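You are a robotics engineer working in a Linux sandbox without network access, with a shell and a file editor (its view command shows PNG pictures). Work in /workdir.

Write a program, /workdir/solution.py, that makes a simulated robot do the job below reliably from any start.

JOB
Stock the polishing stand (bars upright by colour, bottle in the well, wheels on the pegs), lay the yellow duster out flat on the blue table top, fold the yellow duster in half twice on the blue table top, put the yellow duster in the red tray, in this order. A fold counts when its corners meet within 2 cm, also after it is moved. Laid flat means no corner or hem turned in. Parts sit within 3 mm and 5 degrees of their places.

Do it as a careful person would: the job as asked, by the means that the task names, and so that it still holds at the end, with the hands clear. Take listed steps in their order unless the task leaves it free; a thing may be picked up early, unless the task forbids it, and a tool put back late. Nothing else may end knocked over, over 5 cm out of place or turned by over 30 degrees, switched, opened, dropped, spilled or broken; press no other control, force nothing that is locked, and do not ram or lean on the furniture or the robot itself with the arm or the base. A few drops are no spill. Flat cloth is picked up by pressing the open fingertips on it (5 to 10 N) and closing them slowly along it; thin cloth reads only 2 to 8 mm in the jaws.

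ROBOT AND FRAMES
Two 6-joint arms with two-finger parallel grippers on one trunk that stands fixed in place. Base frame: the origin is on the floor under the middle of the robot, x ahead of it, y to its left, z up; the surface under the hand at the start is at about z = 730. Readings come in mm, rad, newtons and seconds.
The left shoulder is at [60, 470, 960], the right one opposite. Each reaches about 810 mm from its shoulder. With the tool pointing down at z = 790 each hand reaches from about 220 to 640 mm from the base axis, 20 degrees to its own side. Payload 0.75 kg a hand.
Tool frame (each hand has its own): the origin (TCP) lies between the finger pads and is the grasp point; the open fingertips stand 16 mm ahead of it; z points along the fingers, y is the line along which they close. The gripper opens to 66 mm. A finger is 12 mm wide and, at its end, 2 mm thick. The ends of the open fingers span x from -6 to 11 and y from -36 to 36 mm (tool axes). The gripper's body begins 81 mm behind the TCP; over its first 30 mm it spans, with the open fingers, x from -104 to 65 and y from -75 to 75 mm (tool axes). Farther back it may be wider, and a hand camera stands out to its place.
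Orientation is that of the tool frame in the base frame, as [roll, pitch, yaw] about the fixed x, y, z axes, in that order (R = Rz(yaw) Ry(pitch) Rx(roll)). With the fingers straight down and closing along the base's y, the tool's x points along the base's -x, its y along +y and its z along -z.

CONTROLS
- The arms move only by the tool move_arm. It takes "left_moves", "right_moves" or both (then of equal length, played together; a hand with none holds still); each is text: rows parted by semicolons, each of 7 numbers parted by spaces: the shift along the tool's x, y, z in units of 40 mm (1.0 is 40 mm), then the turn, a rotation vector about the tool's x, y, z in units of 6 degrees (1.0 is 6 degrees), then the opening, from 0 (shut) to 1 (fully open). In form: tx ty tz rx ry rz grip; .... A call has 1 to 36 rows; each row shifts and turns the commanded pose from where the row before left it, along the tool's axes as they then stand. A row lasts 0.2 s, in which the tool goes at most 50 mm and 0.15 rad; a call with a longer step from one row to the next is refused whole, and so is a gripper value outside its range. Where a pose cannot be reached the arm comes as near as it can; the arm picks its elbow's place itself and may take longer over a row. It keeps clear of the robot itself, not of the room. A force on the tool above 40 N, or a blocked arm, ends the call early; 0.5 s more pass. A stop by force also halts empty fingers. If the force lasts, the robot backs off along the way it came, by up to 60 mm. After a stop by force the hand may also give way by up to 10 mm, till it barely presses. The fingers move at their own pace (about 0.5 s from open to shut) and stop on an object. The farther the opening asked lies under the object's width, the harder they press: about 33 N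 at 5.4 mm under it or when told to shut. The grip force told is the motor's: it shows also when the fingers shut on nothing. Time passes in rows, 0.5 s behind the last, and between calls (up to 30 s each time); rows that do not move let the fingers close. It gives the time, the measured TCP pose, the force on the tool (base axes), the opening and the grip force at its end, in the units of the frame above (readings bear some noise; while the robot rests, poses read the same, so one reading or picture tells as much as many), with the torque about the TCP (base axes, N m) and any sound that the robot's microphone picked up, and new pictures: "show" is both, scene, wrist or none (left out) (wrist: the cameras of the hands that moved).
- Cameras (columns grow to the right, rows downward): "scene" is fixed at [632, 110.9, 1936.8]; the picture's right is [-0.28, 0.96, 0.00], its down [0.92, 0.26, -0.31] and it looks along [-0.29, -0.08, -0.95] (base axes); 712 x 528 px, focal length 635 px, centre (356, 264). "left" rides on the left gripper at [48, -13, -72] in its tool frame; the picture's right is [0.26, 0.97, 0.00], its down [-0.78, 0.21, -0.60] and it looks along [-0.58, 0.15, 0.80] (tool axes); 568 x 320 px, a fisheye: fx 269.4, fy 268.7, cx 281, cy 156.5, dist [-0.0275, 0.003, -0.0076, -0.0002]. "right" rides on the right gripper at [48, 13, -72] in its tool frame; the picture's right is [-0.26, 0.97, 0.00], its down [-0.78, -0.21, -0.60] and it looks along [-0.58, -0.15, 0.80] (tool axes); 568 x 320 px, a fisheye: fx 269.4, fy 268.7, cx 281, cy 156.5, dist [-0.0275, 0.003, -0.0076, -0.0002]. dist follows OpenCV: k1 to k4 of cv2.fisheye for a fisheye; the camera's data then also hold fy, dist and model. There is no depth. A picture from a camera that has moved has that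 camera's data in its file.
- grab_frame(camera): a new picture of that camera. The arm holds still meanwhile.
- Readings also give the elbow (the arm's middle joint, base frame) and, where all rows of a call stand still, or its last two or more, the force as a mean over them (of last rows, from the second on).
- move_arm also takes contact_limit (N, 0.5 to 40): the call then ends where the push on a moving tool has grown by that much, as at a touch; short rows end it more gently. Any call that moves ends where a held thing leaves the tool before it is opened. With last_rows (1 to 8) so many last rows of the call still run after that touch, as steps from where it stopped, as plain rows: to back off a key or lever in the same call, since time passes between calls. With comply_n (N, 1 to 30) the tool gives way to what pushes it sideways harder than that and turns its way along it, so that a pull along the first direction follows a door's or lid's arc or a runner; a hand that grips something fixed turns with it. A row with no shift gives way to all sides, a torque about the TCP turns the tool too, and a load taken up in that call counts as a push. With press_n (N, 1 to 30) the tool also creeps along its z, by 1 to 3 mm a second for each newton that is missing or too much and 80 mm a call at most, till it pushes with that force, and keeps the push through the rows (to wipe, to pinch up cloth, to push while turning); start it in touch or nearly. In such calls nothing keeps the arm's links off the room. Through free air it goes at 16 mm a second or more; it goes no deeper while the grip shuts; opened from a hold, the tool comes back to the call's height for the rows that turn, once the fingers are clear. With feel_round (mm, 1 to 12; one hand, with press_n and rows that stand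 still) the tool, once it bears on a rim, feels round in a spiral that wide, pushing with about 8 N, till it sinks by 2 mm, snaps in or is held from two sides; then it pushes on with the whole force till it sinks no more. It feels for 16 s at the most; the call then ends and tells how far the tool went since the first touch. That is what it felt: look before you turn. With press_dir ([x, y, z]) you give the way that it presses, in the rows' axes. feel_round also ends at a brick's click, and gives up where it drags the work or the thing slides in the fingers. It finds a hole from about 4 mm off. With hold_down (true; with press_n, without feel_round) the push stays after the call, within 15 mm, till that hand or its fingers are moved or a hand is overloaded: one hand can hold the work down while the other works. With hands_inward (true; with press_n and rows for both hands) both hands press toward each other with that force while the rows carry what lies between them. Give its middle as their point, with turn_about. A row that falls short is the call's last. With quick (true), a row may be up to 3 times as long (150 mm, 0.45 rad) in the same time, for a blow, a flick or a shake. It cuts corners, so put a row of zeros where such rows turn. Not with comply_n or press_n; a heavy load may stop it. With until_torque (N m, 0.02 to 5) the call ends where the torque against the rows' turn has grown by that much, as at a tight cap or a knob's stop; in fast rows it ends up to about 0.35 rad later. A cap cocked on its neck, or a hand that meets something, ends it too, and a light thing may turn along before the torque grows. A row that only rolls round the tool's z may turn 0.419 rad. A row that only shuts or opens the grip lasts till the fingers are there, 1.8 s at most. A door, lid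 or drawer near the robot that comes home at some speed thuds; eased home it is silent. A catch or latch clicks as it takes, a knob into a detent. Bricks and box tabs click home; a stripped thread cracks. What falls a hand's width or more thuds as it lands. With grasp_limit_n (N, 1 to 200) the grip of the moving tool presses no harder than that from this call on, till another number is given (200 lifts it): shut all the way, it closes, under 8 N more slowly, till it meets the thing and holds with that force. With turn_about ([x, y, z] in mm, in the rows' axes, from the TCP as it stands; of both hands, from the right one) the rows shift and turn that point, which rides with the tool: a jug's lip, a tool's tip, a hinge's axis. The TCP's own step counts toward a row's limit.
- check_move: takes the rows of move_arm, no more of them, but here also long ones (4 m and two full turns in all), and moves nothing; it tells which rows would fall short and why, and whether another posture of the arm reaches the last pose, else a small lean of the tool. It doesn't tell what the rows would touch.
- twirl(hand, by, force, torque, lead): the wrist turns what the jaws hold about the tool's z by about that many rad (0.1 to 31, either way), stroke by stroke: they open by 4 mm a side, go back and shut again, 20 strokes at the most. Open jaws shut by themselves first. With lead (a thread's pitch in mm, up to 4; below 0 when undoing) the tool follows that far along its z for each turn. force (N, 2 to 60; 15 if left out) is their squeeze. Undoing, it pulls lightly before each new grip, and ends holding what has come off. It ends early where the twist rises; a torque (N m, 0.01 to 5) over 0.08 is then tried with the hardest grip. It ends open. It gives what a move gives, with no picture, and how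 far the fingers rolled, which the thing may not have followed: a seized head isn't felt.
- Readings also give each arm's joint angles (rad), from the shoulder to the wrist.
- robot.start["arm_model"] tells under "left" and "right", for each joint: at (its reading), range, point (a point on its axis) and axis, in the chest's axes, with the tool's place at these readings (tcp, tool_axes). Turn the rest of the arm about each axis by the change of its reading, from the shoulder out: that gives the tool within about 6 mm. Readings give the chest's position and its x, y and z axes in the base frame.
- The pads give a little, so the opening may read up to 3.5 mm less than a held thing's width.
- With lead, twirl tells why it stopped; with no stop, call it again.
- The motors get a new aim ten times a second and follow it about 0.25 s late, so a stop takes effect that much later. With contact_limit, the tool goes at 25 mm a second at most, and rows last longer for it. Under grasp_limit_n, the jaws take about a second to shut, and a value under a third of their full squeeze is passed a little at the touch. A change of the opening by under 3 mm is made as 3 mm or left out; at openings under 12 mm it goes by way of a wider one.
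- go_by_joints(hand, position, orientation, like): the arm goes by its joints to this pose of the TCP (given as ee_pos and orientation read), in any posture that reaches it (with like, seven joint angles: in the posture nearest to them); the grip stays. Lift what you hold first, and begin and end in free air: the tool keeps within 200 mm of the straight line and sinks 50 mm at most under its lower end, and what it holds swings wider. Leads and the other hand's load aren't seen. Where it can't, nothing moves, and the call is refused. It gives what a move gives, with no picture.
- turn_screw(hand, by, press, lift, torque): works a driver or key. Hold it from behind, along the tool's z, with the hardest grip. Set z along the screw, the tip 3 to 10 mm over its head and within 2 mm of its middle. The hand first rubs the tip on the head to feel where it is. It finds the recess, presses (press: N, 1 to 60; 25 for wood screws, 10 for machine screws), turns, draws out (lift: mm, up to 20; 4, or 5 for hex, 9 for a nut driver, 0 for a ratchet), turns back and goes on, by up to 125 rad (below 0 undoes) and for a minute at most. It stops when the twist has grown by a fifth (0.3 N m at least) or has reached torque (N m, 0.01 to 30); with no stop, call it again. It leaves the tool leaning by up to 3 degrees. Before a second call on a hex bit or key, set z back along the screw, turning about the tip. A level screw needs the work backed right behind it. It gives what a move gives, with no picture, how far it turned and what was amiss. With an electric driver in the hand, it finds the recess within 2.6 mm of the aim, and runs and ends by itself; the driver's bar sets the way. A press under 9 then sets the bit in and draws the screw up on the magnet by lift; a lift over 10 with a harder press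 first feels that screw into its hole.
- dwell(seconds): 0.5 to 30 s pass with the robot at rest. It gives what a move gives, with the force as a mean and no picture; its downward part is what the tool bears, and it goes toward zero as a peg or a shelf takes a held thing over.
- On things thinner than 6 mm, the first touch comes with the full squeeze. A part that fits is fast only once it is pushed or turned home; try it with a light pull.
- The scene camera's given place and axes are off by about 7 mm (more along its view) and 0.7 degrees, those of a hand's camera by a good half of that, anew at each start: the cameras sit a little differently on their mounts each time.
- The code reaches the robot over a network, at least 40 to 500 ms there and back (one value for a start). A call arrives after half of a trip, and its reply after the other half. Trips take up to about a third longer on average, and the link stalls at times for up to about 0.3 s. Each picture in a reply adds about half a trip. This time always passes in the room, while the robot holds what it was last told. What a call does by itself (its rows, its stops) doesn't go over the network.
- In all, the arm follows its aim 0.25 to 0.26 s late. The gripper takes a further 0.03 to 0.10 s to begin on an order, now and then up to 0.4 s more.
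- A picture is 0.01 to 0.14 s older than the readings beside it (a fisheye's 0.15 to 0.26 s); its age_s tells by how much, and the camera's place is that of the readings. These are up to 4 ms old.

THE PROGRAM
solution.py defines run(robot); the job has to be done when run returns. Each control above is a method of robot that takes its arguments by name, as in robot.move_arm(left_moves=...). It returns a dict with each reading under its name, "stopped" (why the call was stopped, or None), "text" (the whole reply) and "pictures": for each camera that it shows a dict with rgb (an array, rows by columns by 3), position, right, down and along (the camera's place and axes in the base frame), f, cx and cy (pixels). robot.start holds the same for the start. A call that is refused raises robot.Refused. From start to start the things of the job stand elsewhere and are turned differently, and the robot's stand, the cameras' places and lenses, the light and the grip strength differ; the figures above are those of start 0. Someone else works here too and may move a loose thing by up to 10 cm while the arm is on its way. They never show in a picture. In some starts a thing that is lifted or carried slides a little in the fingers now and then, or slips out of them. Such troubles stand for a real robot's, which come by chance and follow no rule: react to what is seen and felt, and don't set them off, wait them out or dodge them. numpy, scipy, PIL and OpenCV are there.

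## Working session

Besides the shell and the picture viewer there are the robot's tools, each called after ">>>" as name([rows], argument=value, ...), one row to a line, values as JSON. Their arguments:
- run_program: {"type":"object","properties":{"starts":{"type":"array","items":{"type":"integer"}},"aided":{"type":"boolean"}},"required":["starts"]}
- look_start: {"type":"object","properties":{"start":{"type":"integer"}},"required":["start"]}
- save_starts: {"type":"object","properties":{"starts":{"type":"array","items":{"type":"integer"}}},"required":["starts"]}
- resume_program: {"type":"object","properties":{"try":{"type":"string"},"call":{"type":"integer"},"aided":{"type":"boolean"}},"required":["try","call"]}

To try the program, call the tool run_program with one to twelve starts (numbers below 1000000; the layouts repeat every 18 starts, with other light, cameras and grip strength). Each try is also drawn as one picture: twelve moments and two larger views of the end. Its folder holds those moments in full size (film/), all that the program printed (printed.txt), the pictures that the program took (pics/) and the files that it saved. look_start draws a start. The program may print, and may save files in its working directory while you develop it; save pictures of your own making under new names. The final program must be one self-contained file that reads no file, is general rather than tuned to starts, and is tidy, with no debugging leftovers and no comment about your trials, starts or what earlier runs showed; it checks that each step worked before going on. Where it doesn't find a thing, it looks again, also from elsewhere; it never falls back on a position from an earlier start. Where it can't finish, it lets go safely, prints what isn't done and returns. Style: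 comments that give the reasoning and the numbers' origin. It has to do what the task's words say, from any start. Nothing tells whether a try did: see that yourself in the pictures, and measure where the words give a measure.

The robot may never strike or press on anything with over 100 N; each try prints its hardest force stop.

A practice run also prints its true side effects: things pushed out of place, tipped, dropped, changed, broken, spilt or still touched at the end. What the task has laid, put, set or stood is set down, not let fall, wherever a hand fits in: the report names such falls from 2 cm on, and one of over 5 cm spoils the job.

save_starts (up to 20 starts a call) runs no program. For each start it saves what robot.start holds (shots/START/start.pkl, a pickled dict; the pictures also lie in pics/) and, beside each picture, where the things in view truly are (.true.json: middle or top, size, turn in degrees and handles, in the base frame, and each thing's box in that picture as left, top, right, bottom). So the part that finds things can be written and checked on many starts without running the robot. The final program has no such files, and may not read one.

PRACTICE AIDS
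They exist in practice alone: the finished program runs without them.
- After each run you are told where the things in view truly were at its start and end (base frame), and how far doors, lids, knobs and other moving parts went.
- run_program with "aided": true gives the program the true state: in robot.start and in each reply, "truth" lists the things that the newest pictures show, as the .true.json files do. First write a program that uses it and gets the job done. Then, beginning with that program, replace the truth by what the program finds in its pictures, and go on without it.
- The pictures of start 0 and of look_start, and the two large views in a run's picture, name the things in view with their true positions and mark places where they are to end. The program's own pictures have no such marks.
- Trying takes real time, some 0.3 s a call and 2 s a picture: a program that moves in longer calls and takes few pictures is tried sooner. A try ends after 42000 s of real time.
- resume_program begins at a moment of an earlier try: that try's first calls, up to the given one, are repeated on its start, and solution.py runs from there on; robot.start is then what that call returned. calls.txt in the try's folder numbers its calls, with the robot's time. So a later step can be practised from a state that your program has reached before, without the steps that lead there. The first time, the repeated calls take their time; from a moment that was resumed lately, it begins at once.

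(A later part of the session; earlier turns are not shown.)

>>> run_program(starts=[0,5,11,17], aided=true)

```text
start 0: the program ran to its end; ended at 135 s after 58 calls; force stops 0; side effects: none; picture: runs/005_start0/film.png
truly, at the start (base frame, mm): compound bar middle [380.0, -221.0, 766.0], turned -118.0 degrees; compound bar middle [386.0, -277.0, 766.0], turned 44.0 degrees; compound bar middle [316.0, 28.0, 766.0], turned 109.0 degrees; felt wheel middle [332.0, -69.0, 739.0], turned 58.0 degrees; felt wheel middle [305.0, -216.0, 739.0], turned 76.0 degrees; felt wheel middle [303.0, -331.0, 739.0], turned 110.0 degrees; polish bottle middle [433.0, -381.0, 770.0], turned -48.0 degrees; yellow duster middle [505.0, 97.0, 750.0], its own corners [[527.0, 59.0, 731.0], [508.0, -37.0, 733.0], [458.0, 104.0, 799.0], [561.0, 197.0, 731.0]], 30% lying open; blue table top top [493.0, 80.0, 730.0], turned 90.0 degrees; red tray top [450.0, 375.0, 734.0], turned 90.0 degrees; red tray middle [450.0, 375.0, 742.0], turned -90.0 degrees
truly, at the end (base frame, mm): compound bar middle [380.0, -221.0, 766.0], turned -118.0 degrees; compound bar middle [386.0, -277.0, 766.0], turned 44.0 degrees; compound bar middle [316.0, 28.0, 766.0], turned 109.0 degrees; felt wheel middle [332.0, -69.0, 739.0], turned 58.0 degrees; felt wheel middle [305.0, -216.0, 739.0], turned 76.0 degrees; felt wheel middle [303.0, -331.0, 739.0], turned 110.0 degrees; polish bottle middle [433.0, -381.0, 770.0], turned -48.0 degrees; yellow duster middle [505.0, 97.0, 750.0], its own corners [[527.0, 59.0, 731.0], [508.0, -37.0, 733.0], [458.0, 104.0, 799.0], [561.0, 197.0, 731.0]], 30% lying open; blue table top top [493.0, 80.0, 730.0], turned 90.0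 degrees; red tray top [450.0, 375.0, 734.0], turned 90.0 degrees; brown spares box left lid wing middle [332.0, -685.0, 731.0], turned to 0.0 degrees (shut 90.0, open 0.0); white tray middle [192.0, 682.0, 740.0], turned 0.0 degrees; brown spares box lid flap middle [428.0, -587.0, 731.0], turned to 0.0 degrees (shut 90.0, open 0.0); brown spares box lid middle [428.0, -688.0, 731.0], turned to 0.0 degrees (shut 90.0, open 0.0); brown spares box left back ear middle [322.0, -795.0, 731.0], turned to 0.0 degrees (shut 90.0, open 0.0); brown spares box back wall middle [428.0, -795.0, 731.0], turned to -0.0 degrees (shut 90.0, open 0.0)
truly, parts that move: brown spares box left lid wing turns from 90 (shut) to 0 (open) degrees: 0 at the start, 0 to 0 on the way, 0 at the end; brown spares box lid flap turns from 90 (shut) to 0 (open) degrees: 0 at the start, 0 to 0 on the way, 0 at the end; brown spares box lid turns from 90 (shut) to 0 (open) degrees: 0 at the start, 0 to 0 on the way, 0 at the end; brown spares box left back ear turns from 90 (shut) to 0 (open) degrees: 0 at the start, 0 to 0 on the way, 0 at the end; brown spares box back wall turns from 90 (shut) to 0 (open) degrees: -0 at the start, -0 to -0 on the way, -0 at the end; brown spares box right lid wing turns from 90 (shut) to 0 (open) degrees: 0 at the start, 0 to 0 on the way, 0 at the end; brown spares box right back ear turns from 90 (shut) to 0 (open) degrees: 0 at the start, 0 to 0 on the way, 0 at the end

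start 5: the program ran to its end; ended at 126 s after 58 calls; force stops 0; side effects: none; picture: runs/005_start5/film.png
truly, at the start (base frame, mm): compound bar middle [318.0, -245.0, 766.0], turned -79.0 degrees; compound bar middle [332.0, -351.0, 766.0], turned 146.0 degrees; compound bar middle [345.0, -90.0, 766.0], turned 83.0 degrees; felt wheel middle [267.0, -38.0, 739.0], turned -105.0 degrees; felt wheel middle [268.0, -180.0, 739.0], turned -95.0 degrees; felt wheel middle [254.0, -360.0, 739.0], turned 106.0 degrees; polish bottle middle [379.0, -293.0, 770.0], turned -7.0 degrees; yellow duster middle [478.0, 50.0, 744.0], its own corners [[484.0, 11.0, 731.0], [457.0, -85.0, 732.0], [430.0, 81.0, 763.0], [550.0, 176.0, 731.0]], 30% lying open; blue table top top [442.0, 30.0, 730.0], turned 90.0 degrees; red tray top [400.0, 325.0, 734.0], turned 90.0 degrees; red tray middle [400.0, 325.0, 742.0], turned -90.0 degrees
truly, at the end (base frame, mm): compound bar middle [318.0, -245.0, 766.0], turned -79.0 degrees; compound bar middle [332.0, -351.0, 766.0], turned 146.0 degrees; compound bar middle [345.0, -90.0, 766.0], turned 83.0 degrees; felt wheel middle [267.0, -38.0, 739.0], turned -105.0 degrees; felt wheel middle [268.0, -180.0, 739.0], turned -95.0 degrees; felt wheel middle [254.0, -360.0, 739.0], turned 106.0 degrees; polish bottle middle [379.0, -293.0, 770.0], turned -7.0 degrees; yellow duster middle [478.0, 50.0, 744.0], its own corners [[484.0, 11.0, 731.0], [457.0, -85.0, 732.0], [430.0, 81.0, 763.0], [550.0, 176.0, 731.0]], 30% lying open; blue table top top [442.0, 30.0, 730.0], turned 90.0 degrees; red tray top [400.0, 325.0, 734.0], turned 90.0 degrees; brown spares box left lid wing middle [282.0, -735.0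, 731.0], turned to 0.0 degrees (shut 90.0, open 0.0); brown spares box lid flap middle [378.0, -636.0, 731.0], turned to 0.0 degrees (shut 90.0, open 0.0); white tray middle [142.0, 632.0, 740.0], turned 0.0 degrees; brown spares box lid middle [378.0, -738.0, 731.0], turned to 0.0 degrees (shut 90.0, open 0.0); brown spares box left back ear middle [272.0, -845.0, 731.0], turned to 0.0 degrees (shut 90.0, open 0.0); brown spares box right lid wing middle [475.0, -735.0, 731.0], turned to 0.0 degrees (shut 90.0, open 0.0)
truly, parts that move: brown spares box left lid wing turns from 90 (shut) to 0 (open) degrees: 0 at the start, 0 to 0 on the way, 0 at the end; brown spares box lid flap turns from 90 (shut) to 0 (open) degrees: 0 at the start, 0 to 0 on the way, 0 at the end; brown spares box lid turns from 90 (shut) to 0 (open) degrees: 0 at the start, 0 to 0 on the way, 0 at the end; brown spares box left back ear turns from 90 (shut) to 0 (open) degrees: 0 at the start, 0 to 0 on the way, 0 at the end; brown spares box right lid wing turns from 90 (shut) to 0 (open) degrees: 0 at the start, 0 to 0 on the way, 0 at the end; brown spares box back wall turns from 90 (shut) to 0 (open) degrees: -0 at the start, -0 to -0 on the way, -0 at the end

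start 11: the program ran to its end; ended at 112 s after 58 calls; force stops 0; side effects: none; picture: runs/005_start11/film.png
truly, at the start (base frame, mm): compound bar middle [374.0, -143.0, 766.0], turned 156.0 degrees; compound bar middle [361.0, -228.0, 766.0], turned 18.0 degrees; compound bar middle [430.0, 13.0, 766.0], turned -6.0 degrees; felt wheel middle [282.0, 23.0, 739.0], turned -19.0 degrees; felt wheel middle [260.0, -155.0, 739.0], turned -120.0 degrees; felt wheel middle [264.0, -259.0, 739.0], turned 150.0 degrees; polish bottle middle [434.0, -336.0, 770.0], turned -125.0 degrees; yellow duster middle [459.0, 155.0, 748.0], its own corners [[474.0, 131.0, 731.0], [453.0, 35.0, 754.0], [429.0, 178.0, 804.0], [534.0, 258.0, 731.0]], 31% lying open; blue table top top [442.0, 130.0, 730.0], turned 90.0 degrees; red tray top [400.0, 425.0, 734.0], turned 90.0 degrees; red tray middle [400.0, 425.0, 742.0], turned -90.0 degrees
truly, at the end (base frame, mm): compound bar middle [374.0, -143.0, 766.0], turned 156.0 degrees; compound bar middle [361.0, -228.0, 766.0], turned 18.0 degrees; compound bar middle [430.0, 13.0, 766.0], turned -6.0 degrees; felt wheel middle [282.0, 23.0, 739.0], turned -19.0 degrees; felt wheel middle [260.0, -155.0, 739.0], turned -120.0 degrees; felt wheel middle [264.0, -259.0, 739.0], turned 150.0 degrees; polish bottle middle [434.0, -336.0, 770.0], turned -125.0 degrees; yellow duster middle [459.0, 155.0, 748.0], its own corners [[474.0, 131.0, 731.0], [453.0, 35.0, 754.0], [429.0, 178.0, 804.0], [534.0, 258.0, 731.0]], 31% lying open; blue table top top [442.0, 130.0, 730.0], turned 90.0 degrees; red tray top [400.0, 425.0, 734.0], turned 90.0 degrees; brown spares box left lid wing middle [282.0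, -635.0, 731.0], turned to 0.0 degrees (shut 90.0, open 0.0); brown spares box lid middle [378.0, -638.0, 731.0], turned to 0.0 degrees (shut 90.0, open 0.0); brown spares box left back ear middle [272.0, -745.0, 731.0], turned to 0.0 degrees (shut 90.0, open 0.0); white tray middle [142.0, 732.0, 740.0], turned 0.0 degrees; brown spares box lid flap middle [378.0, -536.0, 731.0], turned to 0.0 degrees (shut 90.0, open 0.0); brown spares box back wall middle [378.0, -745.0, 731.0], turned to -0.0 degrees (shut 90.0, open 0.0)
truly, parts that move: brown spares box left lid wing turns from 90 (shut) to 0 (open) degrees: 0 at the start, 0 to 0 on the way, 0 at the end; brown spares box left back ear turns from 90 (shut) to 0 (open) degrees: 0 at the start, 0 to 0 on the way, 0 at the end; brown spares box lid turns from 90 (shut) to 0 (open) degrees: 0 at the start, 0 to 0 on the way, 0 at the end; brown spares box lid flap turns from 90 (shut) to 0 (open) degrees: 0 at the start, 0 to 0 on the way, 0 at the end; brown spares box back wall turns from 90 (shut) to 0 (open) degrees: -0 at the start, -0 to -0 on the way, -0 at the end; brown spares box right lid wing turns from 90 (shut) to 0 (open) degrees: 0 at the start, 0 to 0 on the way, 0 at the end

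start 17: the program ran to its end; ended at 122 s after 58 calls; force stops 0; side effects: none; picture: runs/005_start17/film.png
truly, at the start (base frame, mm): compound bar middle [407.0, -51.0, 766.0], turned -80.0 degrees; compound bar middle [421.0, -119.0, 766.0], turned -76.0 degrees; compound bar middle [377.0, 6.0, 766.0], turned -104.0 degrees; felt wheel middle [392.0, 130.0, 739.0], turned 67.0 degrees; felt wheel middle [311.0, -42.0, 739.0], turned -116.0 degrees; felt wheel middle [343.0, -187.0, 739.0], turned 129.0 degrees; polish bottle middle [435.0, -209.0, 770.0], turned -18.0 degrees; yellow duster middle [508.0, 230.0, 747.0], its own corners [[535.0, 212.0, 731.0], [530.0, 92.0, 731.0], [436.0, 221.0, 767.0], [556.0, 346.0, 731.0]], 30% lying open; blue table top top [493.0, 230.0, 730.0], turned 90.0 degrees; red tray top [450.0, 525.0, 734.0], turned 90.0 degrees; red tray middle [450.0, 525.0, 742.0], turned -90.0 degrees
truly, at the end (base frame, mm): compound bar middle [407.0, -51.0, 766.0], turned -80.0 degrees; compound bar middle [421.0, -119.0, 766.0], turned -76.0 degrees; compound bar middle [377.0, 6.0, 766.0], turned -104.0 degrees; felt wheel middle [392.0, 130.0, 739.0], turned 67.0 degrees; felt wheel middle [311.0, -42.0, 739.0], turned -116.0 degrees; felt wheel middle [343.0, -187.0, 739.0], turned 129.0 degrees; polish bottle middle [435.0, -209.0, 770.0], turned -18.0 degrees; yellow duster middle [508.0, 230.0, 747.0], its own corners [[535.0, 212.0, 731.0], [530.0, 92.0, 731.0], [436.0, 221.0, 767.0], [556.0, 346.0, 731.0]], 30% lying open; blue table top top [493.0, 230.0, 730.0], turned 90.0 degrees; red tray top [450.0, 525.0, 734.0], turned 90.0 degrees; brown spares box left back ear middle [322.0,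 -645.0, 731.0], turned to 0.0 degrees (shut 90.0, open 0.0); brown spares box left lid wing middle [332.0, -535.0, 731.0], turned to 0.0 degrees (shut 90.0, open 0.0); brown spares box left side middle [321.0, -757.0, 731.0], turned to 0.0 degrees (shut 90.0, open 0.0); brown spares box back wall middle [428.0, -645.0, 731.0], turned to -0.0 degrees (shut 90.0, open 0.0); white tray middle [192.0, 832.0, 740.0], turned 0.0 degrees; red tray middle [450.0, 525.0, 742.0], turned -90.0 degrees
truly, parts that move: brown spares box left back ear turns from 90 (shut) to 0 (open) degrees: 0 at the start, 0 to 0 on the way, 0 at the end; brown spares box left side turns from 90 (shut) to 0 (open) degrees: 0 at the start, 0 to 0 on the way, 0 at the end; brown spares box left lid wing turns from 90 (shut) to 0 (open) degrees: 0 at the start, 0 to 0 on the way, 0 at the end; brown spares box back wall turns from 90 (shut) to 0 (open) degrees: -0 at the start, -0 to -0 on the way, -0 at the end; brown spares box lid turns from 90 (shut) to 0 (open) degrees: 0 at the start, 0 to 0 on the way, 0 at the end; brown spares box lid flap turns from 90 (shut) to 0 (open) degrees: 0 at the start, 0 to 0 on the way, 0 at the end; brown spares box right lid wing turns from 90 (shut) to 0 (open) degrees: 0 at the start, 0 to 0 on the way, 0 at the end; brown spares box front wall turns from 90 (shut) to 0 (open) degrees: -0 at the start, -0 to -0 on the way, -0 at the end
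```

```bash
cd /workdir; for d in $(ls -d runs/* | tail -4); do echo $d; cut -c1-330 $d/out.txt; tail -3 $d/printed.txt; done
```

```text
runs/005_start0
[2 4s 6w] scene stand 433 467 [ 543.1 -255.6  730. ] [506.7  45.1 730. ]
[4 10s 10w] fingers seen right 44 70 [-4.5 -0.1  0.1]
[4 10s 11w] stand seen right 306 338
[6 15s 14w] fingers seen right 53 70 [-4.5 -0.2  0.2]
[6 15s 14w] stand seen right 400 410
[8 20s 18w] stand seen right 380 390
[10 27s 23w] stand seen right 430 446
[12 31s 26w] fingers seen right 20 70 [-3.7  0.1 -3.5]
[15 44s 36w] fingers seen left 49 70 [ 3.8  2.2 -3.7]
[15 44s 36w] stand seen left 428 463
[17 48s 39w] fingers seen left 54 70 [ 3.8  2.2 -3.7]
[17 48s 39w] stand seen left 443 467
[19 52s 43w] stand seen left 301 416
[21 56s 47w] stand seen left 386 467
[23 62s 52w] fingers seen left 33 70 [0.8 4.9 2. ]
[25 70s 58w] fingers seen left 40 70 [ 4.2  2.4 -4.1]
[26 74s 62w] scene [  4.7  11.6 -18.   -0.6   0.8  -0.1]
[26 74s 62w] stand [-10.7   1.7  -0. ]
[26 74s 62w] table [-4.4 -5.1 -0. ]
[26 74s 62w] left [-0.7 -0.1  0.3  1.3 -0.1  0.5]
[26 74s 62w] left mount [ 5.   2.9 -3.4  0.3 -0.7  0.1]
[26 74s 62w] right [-0.8  0.4 -0.4  1.3  1.9  1.1]
[26 74s 62w] right mount [-4.4  0.1 -0.1  0.2  0.1  0.1]
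[26 74s 62w] stand [ 521.3 -232.4  730. ] -0.34 table [481.6  69.7 730. ] -0.27 [[493.0, 80.0, 730.0]]
[26 74s 62w] [('st', 408, 467), ('ta', 130, 176), ('fi', 43, 70), ('st', 306, 339), ('fi', 49, 70), ('st', 362, 410), ('st', 375, 390), ('st', 425, 446), ('ta', 19, 23), ('ta', 17, 19), ('ta', 50, 50), ('ta', 32, 64), ('ta', 60, 71), ('fi', 53, 70), ('st', 421, 463), ('fi', 56, 70), ('st', 440, 467), ('st', 306, 416), ('st', 397
[33 90s 72w] right [-4.3 -5.6 -5.3] [ 3.   1.  -0.5] [-1.4  0.8 -0.1] [-1.1 -1.3 -0.6] [0.4 0.6 0.1] [ 0.6 -1.   0.7] [-0.3  1.4 -1.8]
[40 101s 78w] right [2.2 2.1 8.3] [-0.1 -1.4 -2.6] [-0.9 -1.1 -0.6] [-0.6  1.6  3.2] [ 0.6 -1.1 -2.2] [-0.7 -0.7  0.1] [-2.4  1.3 -0.9]
[49 120s 90w] left [-4.5  3.3 -1.7] [ 1.4 -0.3  0. ] [-0.5  0.3  0.6] [-0.7 -0.2 -1.1] [ 4.  -1.   2.5] [-1.   0.1  0.5] [-0.2 -1.3  0.9]
[56 130s 96w] left [ 1.3 -0.7  3. ] [-0.8 -1.1 -3.1] [1.7 0.2 2.3] [-1.5  0.6 -3.4] [ 0.1 -0.4 -1.3] [0.  0.7 1. ] [-0.3  0.2  1.7]
runs/005_start11
[2 4s 6w] scene stand 430 467 [ 484.3 -182.6  730. ] [441.7 118.2 730. ]
[4 10s 10w] fingers seen right 47 70 [ 3.1 -2.1 -0.8]
[4 10s 10w] stand seen right 312 328
[6 13s 13w] fingers seen right 59 70 [ 3.  -2.1 -0.8]
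[6 13s 13w] stand seen right 409 420
[8 17s 17w] stand seen right 384 394
[10 23s 21w] stand seen right 432 450
[12 26s 23w] fingers seen right 31 70 [ 2.2 -3.1  1.3]
[15 38s 32w] fingers seen left 28 70 [-2.4 -0.3  4.2]
[15 38s 32w] stand seen left 410 425
[17 41s 35w] fingers seen left 32 70 [-2.8 -1.1  4.4]
[17 41s 35w] stand seen left 441 458
[19 45s 38w] fingers seen left 40 70 [-3.2 -0.8  5.7]
[19 45s 39w] stand seen left 326 426
[21 48s 41w] fingers seen left 25 70 [ 3.8 -7.  -2.1]
[21 48s 42w] stand seen left 361 467
[23 52s 45w] fingers seen left 24 70 [ 0.1 -6.1 -0.4]
[25 60s 50w] fingers seen left 30 70 [ 0.6  1.6 -1.7]
[26 63s 54w] scene [-3.2 -3.2  5.   0.4  0.6  0.1]
[26 63s 54w] stand [-14.5   3.8   0. ]
[26 63s 54w] table [-15.2  -1.1   0. ]
[26 63s 54w] left [ 1.4 -0.1 -0.3 -4.3  0.7  2.6]
[26 63s 54w] left mount [ 1.2  1.2  3.4  0.4 -0.2  0. ]
[26 63s 54w] right [ 1.3  0.2  0.1 -2.3 -0.7 -1.3]
[26 63s 54w] right mount [ 2.9 -1.6 -0.8  0.2  0.1  0.1]
[26 63s 54w] stand [ 474.1 -176.6  730. ] 0.11 table [429.4 125.7 730. ] 0.42 [[442.0, 130.0, 730.0]]
[26 63s 54w] [('st', 431, 467), ('ta', 140, 157), ('fi', 47, 70), ('st', 241, 328), ('fi', 55, 70), ('st', 407, 420), ('st', 371, 394), ('st', 428, 450), ('ta', 16, 20), ('ta', 0, 19), ('ta', 49, 51), ('ta', 37, 68), ('ta', 68, 68), ('st', 407, 425), ('st', 434, 458), ('st', 333, 426), ('st', 351, 467), ('ta', 39, 39), ('ta', 31
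[33 77s 63w] right [-0.8 -4.2 -5.6] [ 2.   0.4 -0.2] [-1.3  1.2 -0.2] [-1.7 -0.5  0. ] [ 3.1 -1.8  1.3] [-2.5 -0.1  0.4] [ 2.2  2.1 -0.7]
[40 86s 68w] right [0.4 1.3 7. ] [-1.1 -1.3 -2.5] [ 0.2 -0.6 -1.5] [-0.6  1.9  3.1] [ 0.5 -2.  -1.6] [-0.7  0.2 -1.1] [-0.9  1.9  2.1]
[49 101s 77w] left [-2.4  4.7  0.3] [ 0.1 -0.6  0.2] [0.  0.1 0. ] [ 1.  -1.1  3. ] [-1.1  1.7 -2.4] [-2.1 -1.  -0.6] [ 3.3 -1.   3.6]
[56 109s 82w] left [-0.3  0.6  2.4] [-2.8  1.7 -4.9] [ 2.3 -1.8  3.2] [-0.5  0.5 -2.9] [-1.2 -1.6 -1.4] [-0.6  1.2  0.6] [ 2.4 -0.7  4. ]
runs/005_start17
[2 5s 6w] scene stand 436 467 [ 521.3 -109.5  730. ] [485.7 190.9 730. ]
[4 11s 11w] fingers seen right 32 70 [-1.9 -0.1 -2.9]
[4 11s 11w] stand seen right 320 333
[6 15s 14w] fingers seen right 46 70 [-2.4  2.8 -3.9]
[6 15s 14w] stand seen right 394 417
[8 18s 17w] fingers seen right 45 70 [-2.4  2.8 -3.6]
[8 18s 17w] stand seen right 422 447
[10 22s 20w] stand seen right 271 412
[12 27s 24w] fingers seen right 32 70 [-3.2 -0.5 -2.4]
[15 39s 33w] fingers seen left 50 70 [-1.3  1.9 -2.7]
[15 39s 33w] stand seen left 390 424
[17 42s 36w] fingers seen left 47 70 [-1.4  1.8 -2.9]
[17 42s 36w] stand seen left 418 452
[19 47s 40w] stand seen left 284 421
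[21 50s 43w] stand seen left 348 467
[23 55s 48w] fingers seen left 30 70 [-2.   2.9 -0.6]
[25 63s 53w] fingers seen left 41 70 [-1.   2.1 -3.4]
[26 66s 57w] scene [ 2.2 -0.1 -7.6  0.1 -0.3  0.5]
[26 66s 57w] stand [12.1  2.9  0. ]
[26 66s 57w] table [11.1 -9.5  0. ]
[26 66s 57w] left [ 1.2  0.2 -0.5 -3.6  0.1 -1.5]
[26 66s 57w] left mount [-0.8  2.2 -3.1  0.2 -0.1 -0.1]
[26 66s 57w] right [ 1.3  0.2 -0.1 -4.3 -0.8 -6. ]
[26 66s 57w] right mount [-1.6  2.3 -7.1  0.2  0.2 -0.2]
[26 66s 57w] stand [528.4 -82.3 730. ] 0.20 table [485.5 218.1 730. ] 0.25 [[493.0, 230.0, 730.0]]
[26 66s 57w] [('st', 432, 467), ('ta', 137, 181), ('st', 309, 333), ('fi', 46, 70), ('st', 385, 417), ('fi', 46, 70), ('st', 419, 447), ('st', 272, 412), ('ta', 7, 18), ('ta', 17, 20), ('ta', 33, 59), ('ta', 25, 25), ('ta', 63, 63), ('fi', 55, 70), ('st', 389, 424), ('fi', 47, 70), ('st', 413, 452), ('st', 285, 421), ('st', 359,
[29 76s 62w] TEXT right hand out of reach, approached as far as the arm can: row 1 (row 1: the arm is stretched; short by 8.0 mm and 0.017 rad)
[33 83s 66w] TEXT right hand out of reach, approached as far as the arm can: row 2 (row 2: joint 2 at its end (1 is at the shoulder); short by 5.0 mm and 0.0 rad)
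[33 83s 66w] right [-19.2 -45.7 -15.1] [-13.4 -45.5 -10.2] [-12.9 -45.   -9.9] [-12.7 -44.2 -10.2] [-12.9 -38.6   0.6] [-15.  -39.6 -13.4] [-14.6 -36.3 -21.6]
[40 92s 71w] right [ -1.8  -1.  -11.3] [ 0.3 -0.6 -1.9] [ 0.6 -0.1  1. ] [-2.   0.1 -1.8] [ 0.7 -0.7  1.2] [-0.7 -0.7  0.2] [ 0.6  1.2 -1.3]
[49 109s 82w] left [-2.6  4.   1.5] [ 0.1 -0.  -0.3] [ 0.6 -0.8  0.2] [ 1.8 -1.1  5.1] [-1.4  1.1 -5.3] [-1.3 -0.3 -0. ] [0.  0.2 3.7]
[56 118s 87w] left [-1.1 -0.8 -5.3] [3.2 0.4 5.8] [-1.9 -0.8 -5.6] [0.7 0.5 3.9] [-0.5 -0.3 -3.4] [ 0.7 -0.   1.2] [ 0.5 -0.7  3.2]
runs/005_start5
[2 4s 6w] scene stand 425 467 [ 468.3 -273.   730. ] [427.8  30.3 730. ]
[4 10s 10w] fingers seen right 49 70 [-0.4 -0.2 -3.2]
[4 10s 11w] stand seen right 325 340
[6 14s 14w] fingers seen right 55 70 [-0.4 -0.2 -3.4]
[6 14s 14w] stand seen right 381 409
[8 19s 18w] stand seen right 374 388
[10 25s 22w] stand seen right 427 447
[12 29s 25w] fingers seen right 29 70 [-1.3 -1.5 -0.6]
[15 41s 34w] fingers seen left 34 70 [-2.2  4.3 -1. ]
[15 41s 35w] stand seen left 424 459
[17 45s 38w] fingers seen left 35 70 [-2.1  4.2 -1.2]
[17 45s 38w] stand seen left 445 467
[19 49s 42w] fingers seen left 38 70 [-2.1  4.4 -0.8]
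[19 49s 42w] stand seen left 317 429
[21 53s 45w] fingers seen left 36 70 [-2.2  4.2 -1.1]
[21 53s 45w] stand seen left 403 467
[23 57s 50w] fingers seen left 26 70 [-4.9  5.8  1.8]
[25 66s 55w] fingers seen left 17 70 [ 5.4  3.2 -1.7]
[26 69s 59w] scene [  1.5   5.1 -22.3  -0.5   0.4   0.8]
[26 69s 59w] stand [-0.6  7.5  0. ]
[26 69s 59w] table [-0.2 -6.1  0. ]
[26 69s 59w] left [-0.1  0.4  0.4  1.8  0.4  1.7]
[26 69s 59w] left mount [  2.1   0.6 -10.7  -0.7  -0.5   0. ]
[26 69s 59w] right [ 0.2  0.1  0.   2.2 -1.8 -5.4]
[26 69s 59w] right mount [-0.3  0.1 -3.4  0.2  0.1 -0. ]
[26 69s 59w] stand [ 477.8 -272.   730. ] 1.05 table [431.2  28.9 730. ] 1.00 [[442.0, 30.0, 730.0]]
[26 69s 59w] [('st', 423, 467), ('ta', 145, 189), ('fi', 48, 70), ('st', 322, 340), ('fi', 53, 70), ('st', 374, 408), ('st', 375, 388), ('st', 424, 447), ('ta', 21, 21), ('ta', 16, 19), ('ta', 51, 51), ('ta', 31, 63), ('ta', 71, 71), ('st', 425, 459), ('st', 443, 467), ('st', 315, 429), ('st', 393, 467), ('ta', 43, 48), ('ta', 4
[33 84s 68w] right [-2.7 -3.1 -5. ] [ 1.  -1.3 -2.1] [-0.4  0.9 -0.1] [-0.5  1.5  3.9] [ 1.9 -2.9 -1.6] [-0.9 -1.  -1.3] [-0.2  2.5  1.3]
[40 94s 74w] right [0.6 1.6 4.9] [-1.  -1.5 -5.1] [1.5 1.1 4.5] [ 0.  -0.1 -3.2] [-1.9 -0.5  0.2] [0.9 0.1 1. ] [ 1.8 -2.6  2.4]
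[49 112s 84w] left [-2.2  5.  -0.3] [-0.3  1.  -1.5] [ 1.  -1.3  0.6] [-0.9 -2.5  4. ] [ 0.3  2.5 -4.5] [-1.3  1.1 -0.3] [ 1.7 -2.3  3. ]
[56 122s 90w] left [ 0.8 -1.3  2.4] [-1.6  1.  -5.7] [ 1.5 -1.2  3.5] [-0.5  1.8 -4.6] [-0.7 -1.7  2. ] [ 1.   1.3 -0.9] [-0.3 -2.3  4.1]
```

```bash
cd /workdir
cat > dev/main_fr.py <<'E'
def run(robot):
    global PLAY
    w = World(Spy(robot)); log = []
    P0 = PLAY.copy()
    for r, lean, z in ((330, 0, 860), (440, 0, 860), (560, 0, 860), (520, 30, 860), (650, 30, 860)):
        PLAY = P0
        G = {a: Pose(a.shoulder * [1, 1, 0] + [r * .88, -np.sign(a.shoulder[1]) * r * .47, z], hand_turn(0, lean * DEG)) for a in w.arms}
        w.play({a: a.swing(G[a]) for a in w.arms})
        PLAY = P0 * 0
        d = np.array([16, 50, 30, 12, 16, 12]) * 1e-3
        for k, s in enumerate([1, -1, 1, -1, .15, .15, .15, .15, .15, .15, .15, .15]):
            sg = np.array([1, -1, -1 if r != 440 else 1, 1, 1, 1])
            q0 = {a: a.q for a in w.arms}
            w.play({a: [a.forward(a.q + sg * d * s * f) for f in ((.5, 1) if abs(s) > .5 else (1,))] for a in w.arms})
            for a in w.arms: log.append((a.name, r, lean, k, q0[a], sg * d * s, a.q - q0[a], a.force))
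    pickle.dump(log, open('log.pkl', 'wb'))
E
python3 build.py dev/main_fr.py; cat > dev/off.py <<'E'
from lib import *
import lib,pickle,glob,sys
sys.path.insert(0,'/workdir')
from mont import mont
np.set_printoptions(suppress=True,precision=1,linewidth=220)
def load(f):
    d=pickle.load(open(f,'rb'));L=d['lens']
    pic=dict(rgb=d['rgb'],f=L['focal'][0],fy=L['focal'][1],cx=L['centre'][0],cy=L['centre'][1],dist=L['dist'])
    v=View(pic,Pose(d['p'],d['R']));v.clear=np.unpackbits(d['clear'])[:v.clear.size].reshape(v.clear.shape)>0;v.reference=d['ref'];v.d=d;v.name=d['name'];v.truth=d['truth']
    v.hands={k:Pose(p,R) for k,(p,R,w) in d['hands'].items()}
    return v
def img(v,s=1): return cv2.resize(v.rgb.astype(np.uint8),None,fx=s,fy=s,interpolation=cv2.INTER_CUBIC)
def dots(im,px,s=1,c=(255,0,255),r=1):
    for u in np.atleast_2d(px):
        if abs(u).max()<5000: cv2.circle(im,tuple(((u+.5)*s-.5).round().astype(int).tolist()),r,c,-1)
    return im
def show(ims,cols=2,s=1,labels=None,out='/workdir/v/a.png'): mont(ims,cols,s,out,labels)
E
```

```text
(no output)
```

>>> run_program(starts=[5,11], aided=true)

```text
start 5: the program ran to its end; ended at 77 s after 65 calls; force stops 0; side effects: none; picture: runs/006_start5/film.png
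truly, at the start (base frame, mm): compound bar middle [318.0, -245.0, 766.0], turned -79.0 degrees; compound bar middle [332.0, -351.0, 766.0], turned 146.0 degrees; compound bar middle [345.0, -90.0, 766.0], turned 83.0 degrees; felt wheel middle [267.0, -38.0, 739.0], turned -105.0 degrees; felt wheel middle [268.0, -180.0, 739.0], turned -95.0 degrees; felt wheel middle [254.0, -360.0, 739.0], turned 106.0 degrees; polish bottle middle [379.0, -293.0, 770.0], turned -7.0 degrees; yellow duster middle [478.0, 50.0, 744.0], its own corners [[484.0, 11.0, 731.0], [457.0, -85.0, 732.0], [430.0, 81.0, 763.0], [550.0, 176.0, 731.0]], 30% lying open; blue table top top [442.0, 30.0, 730.0], turned 90.0 degrees; red tray top [400.0, 325.0, 734.0], turned 90.0 degrees; red tray middle [400.0, 325.0, 742.0], turned -90.0 degrees
truly, at the end (base frame, mm): compound bar middle [318.0, -245.0, 766.0], turned -79.0 degrees; compound bar middle [332.0, -351.0, 766.0], turned 146.0 degrees; compound bar middle [345.0, -90.0, 766.0], turned 83.0 degrees; felt wheel middle [267.0, -38.0, 739.0], turned -105.0 degrees; felt wheel middle [268.0, -180.0, 739.0], turned -95.0 degrees; felt wheel middle [254.0, -360.0, 739.0], turned 106.0 degrees; polish bottle middle [379.0, -293.0, 770.0], turned -7.0 degrees; yellow duster middle [478.0, 50.0, 744.0], its own corners [[484.0, 11.0, 731.0], [457.0, -85.0, 732.0], [430.0, 81.0, 763.0], [550.0, 176.0, 731.0]], 30% lying open; blue table top top [442.0, 30.0, 730.0], turned 90.0 degrees; red tray top [400.0, 325.0, 734.0], turned 90.0 degrees; red tray middle [400.0, 325.0, 742.0], turned -90.0 degrees
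truly, parts that move: brown spares box lid flap turns from 90 (shut) to 0 (open) degrees: 0 at the start, 0 to 0 on the way, 0 at the end; brown spares box lid turns from 90 (shut) to 0 (open) degrees: 0 at the start, 0 to 0 on the way, 0 at the end; brown spares box left lid wing turns from 90 (shut) to 0 (open) degrees: 0 at the start, 0 to 0 on the way, 0 at the end

start 11: the program ran to its end; ended at 62 s after 65 calls; force stops 0; side effects: none; picture: runs/006_start11/film.png
truly, at the start (base frame, mm): compound bar middle [374.0, -143.0, 766.0], turned 156.0 degrees; compound bar middle [361.0, -228.0, 766.0], turned 18.0 degrees; compound bar middle [430.0, 13.0, 766.0], turned -6.0 degrees; felt wheel middle [282.0, 23.0, 739.0], turned -19.0 degrees; felt wheel middle [260.0, -155.0, 739.0], turned -120.0 degrees; felt wheel middle [264.0, -259.0, 739.0], turned 150.0 degrees; polish bottle middle [434.0, -336.0, 770.0], turned -125.0 degrees; yellow duster middle [459.0, 155.0, 748.0], its own corners [[474.0, 131.0, 731.0], [453.0, 35.0, 754.0], [429.0, 178.0, 804.0], [534.0, 258.0, 731.0]], 31% lying open; blue table top top [442.0, 130.0, 730.0], turned 90.0 degrees; red tray top [400.0, 425.0, 734.0], turned 90.0 degrees; red tray middle [400.0, 425.0, 742.0], turned -90.0 degrees
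truly, at the end (base frame, mm): compound bar middle [374.0, -143.0, 766.0], turned 156.0 degrees; compound bar middle [361.0, -228.0, 766.0], turned 18.0 degrees; compound bar middle [430.0, 13.0, 766.0], turned -6.0 degrees; felt wheel middle [282.0, 23.0, 739.0], turned -19.0 degrees; felt wheel middle [260.0, -155.0, 739.0], turned -120.0 degrees; felt wheel middle [264.0, -259.0, 739.0], turned 150.0 degrees; polish bottle middle [434.0, -336.0, 770.0], turned -125.0 degrees; yellow duster middle [459.0, 155.0, 748.0], its own corners [[474.0, 131.0, 731.0], [453.0, 35.0, 754.0], [429.0, 178.0, 804.0], [534.0, 258.0, 731.0]], 31% lying open; blue table top top [442.0, 130.0, 730.0], turned 90.0 degrees; red tray top [400.0, 425.0, 734.0], turned 90.0 degrees; red tray middle [400.0, 425.0, 742.0], turned -90.0 degrees
truly, parts that move: brown spares box lid flap turns from 90 (shut) to 0 (open) degrees: 0 at the start, 0 to 0 on the way, 0 at the end; brown spares box lid turns from 90 (shut) to 0 (open) degrees: 0 at the start, 0 to 0 on the way, 0 at the end; brown spares box left lid wing turns from 90 (shut) to 0 (open) degrees: 0 at the start, 0 to 0 on the way, 0 at the end; brown spares box right lid wing turns from 90 (shut) to 0 (open) degrees: 0 at the start, 0 to 0 on the way, 0 at the end; brown spares box back wall turns from 90 (shut) to 0 (open) degrees: -0 at the start, -0 to -0 on the way, -0 at the end
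```

```bash
cd /workdir/dev; cat > t3.py <<'E'
from off import *
for d in sorted(glob.glob('../runs/006*')):
    log=pickle.load(open(d+'/log.pkl','rb'))
    for h in ('left','right'):
      for r in (330,440,560,520,650):
        L=[l for l in log if l[0]==h and l[1]==r]
        w=np.array([(l[5]-l[6])*np.sign(l[5])/2*1000 for l in L[1:4]])
        print(d[-3:],h,r,'w',w.mean(0),'sd',w.std(0), 'slow',sum((l[5]-l[6])*np.sign(l[5]) for l in L[4:])*500)
for l in L[4:]: print(l[5]*1000,l[6]*1000)
E
python3 t3.py
cat > t4.py <<'E'
from off import *
# table size: free half sizes against the true centre, wrist views after calibration
ims=[]
for f in ('../runs/005_start0/v004.pkl','../runs/005_start0/v012.pkl','../runs/005_start0/v025.pkl','../runs/005_start0/v002.pkl'):
    v=load(f);g=v.d['given'];im=img(v)
    if 'table' in g: dots(im,v.project(on_table(*g['table'])(TABLE_EDGES[:,:3])))
    ims.append(im)
show(ims,2,1.1)
E
python3 t4.py
```

```text
t11 left 330 w [ 0.4 13.1  5.3  4.7  2.1 -0.1] sd [0.3 0.8 1.6 1.1 1.2 0.7] slow [ 2.2  7.8  9.3  1.8  4.  -0.6]
t11 left 440 w [ 2.5 14.4  8.8  5.3  2.8  0.8] sd [0.7 0.2 1.  0.7 1.5 1.7] slow [ 0.7 13.4  7.2  5.3  1.3 -0.2]
t11 left 560 w [ 1.7 19.7  2.9  3.9  1.8  0.7] sd [0.4 1.  2.7 0.5 1.9 1. ] slow [ 1.7 19.2  4.5  2.2  2.5  0.5]
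t11 left 520 w [ 2.2 16.   3.8  3.6  2.3 -0.4] sd [1.2 0.9 1.6 1.9 1.2 2.7] slow [ 3.8 17.   1.   1.  -0.1  2. ]
t11 left 650 w [ 0.4 21.8 -3.4  5.4 -3.8 -2.7] sd [1.1 2.2 4.2 0.3 3.4 0.7] slow [-0.1 20.7  2.7  1.8  0.9 -0.3]
t11 right 330 w [ 3.  12.3  3.8  2.9  0.1  2.4] sd [1.4 0.9 0.2 2.2 1.6 2.2] slow [ 0.8 10.5  5.3  6.1  0.5 -3.5]
t11 right 440 w [ 3.2 14.7  9.5  2.2  2.2  3.2] sd [1.1 1.9 2.9 1.1 2.8 1. ] slow [ 0.4 15.1  9.3  7.7  0.3 -2.7]
t11 right 560 w [ 3.7 20.3 -0.4  0.8 -1.3  2.1] sd [0.5 2.2 3.6 0.8 1.9 1.5] slow [ 5.2 20.9 -3.5  0.6 -3.7  2.7]
t11 right 520 w [ 1.3 16.3  2.9  2.5  1.9  1.2] sd [0.7 1.  1.8 0.9 0.8 1.3] slow [ 3.1 13.7  3.4 -1.7  1.6  6.8]
t11 right 650 w [ 1.5 19.6  0.1  3.1  0.2  2.5] sd [0.6 1.4 2.3 0.8 0.5 1.5] slow [ 4.3 17.4  0.3 -1.3 -1.8  7.1]
rt5 left 330 w [ 1.4 12.6  6.1  4.8  4.  -1.1] sd [1.7 0.5 1.6 0.6 1.4 1. ] slow [ 0.2  8.5  5.1  4.3 -2.1 -0.8]
rt5 left 440 w [ 2.1 13.4  8.1  3.4  3.2  2.7] sd [0.6 0.9 1.2 0.7 1.  0.4] slow [ 1.4 11.9  7.4  5.5  1.5 -0.2]
rt5 left 560 w [ 1.9 18.3  4.7  1.5  2.2  2.3] sd [1.1 2.  3.1 0.4 1.2 1.2] slow [ 0.8 17.5  6.   0.9 -0.6 -1.7]
rt5 left 520 w [ 3.7 14.5  6.5  0.1  1.7  5.5] sd [0.7 1.3 2.4 2.3 1.  1.5] slow [ 3.  12.4  8.3  0.1  2.4  5.7]
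rt5 left 650 w [ 0.2 19.8 -1.9  3.9 -4.1 -1.3] sd [1.  3.3 5.1 1.4 2.8 0.4] slow [ 2.  24.  -8.1  3.7 -7.6 -1.8]
rt5 right 330 w [ 2.1 10.6  6.7  3.   1.4 -1.6] sd [0.8 1.1 1.5 1.5 1.  1.1] slow [-0.1 14.8  1.   5.1 -3.1 -5.3]
rt5 right 440 w [ 2.8 12.   4.7  4.3  4.6 -0.7] sd [0.3 1.6 2.8 0.8 3.4 2.8] slow [ 2.5 13.8  8.   4.7  2.8 -1.2]
rt5 right 560 w [ 2.6 22.6 -2.4  3.1 -2.2  1.9] sd [0.6 3.1 5.5 0.6 3.5 1.1] slow [  1.5  25.7 -10.6   3.5  -6.4   0.2]
rt5 right 520 w [ 2.  17.8  4.8  4.2  1.6 -3.3] sd [1.  1.6 1.6 1.8 1.2 1.9] slow [ 0.5 15.4  4.1  1.5 -0.9 -1.8]
rt5 right 650 w [-0.1 22.6 -5.5  0.8 -4.7  2.1] sd [0.5 4.8 8.5 0.6 3.9 2. ] slow [ 2.6 25.4 -6.3 -1.2 -3.7  4.4]
[ 2.4 -7.5 -4.5  1.8  2.4  1.8] [-0.8  0.2  0.6  2.7  1.2 -3.9]
[ 2.4 -7.5 -4.5  1.8  2.4  1.8] [  0.6   2.4 -21.7  -1.3   9.3   2.4]
[ 2.4 -7.5 -4.5  1.8  2.4  1.8] [ 3.5 -0.   3.5 -0.1 -6.7  8.3]
[ 2.4 -7.5 -4.5  1.8  2.4  1.8] [ 0.8  0.3 -2.9  3.4  3.3 -3. ]
[ 2.4 -7.5 -4.5  1.8  2.4  1.8] [ 5.7 -1.3 -2.2  0.5  3.5  4.6]
[ 2.4 -7.5 -4.5  1.8  2.4  1.8] [  0.7   1.6 -13.5   5.6  11.9   0.2]
[ 2.4 -7.5 -4.5  1.8  2.4  1.8] [  2.5 -10.2   0.    3.8  -0.7  -3. ]
[ 2.4 -7.5 -4.5  1.8  2.4  1.8] [  0.9  -2.  -12.3   2.1   4.9  -0.1]
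```

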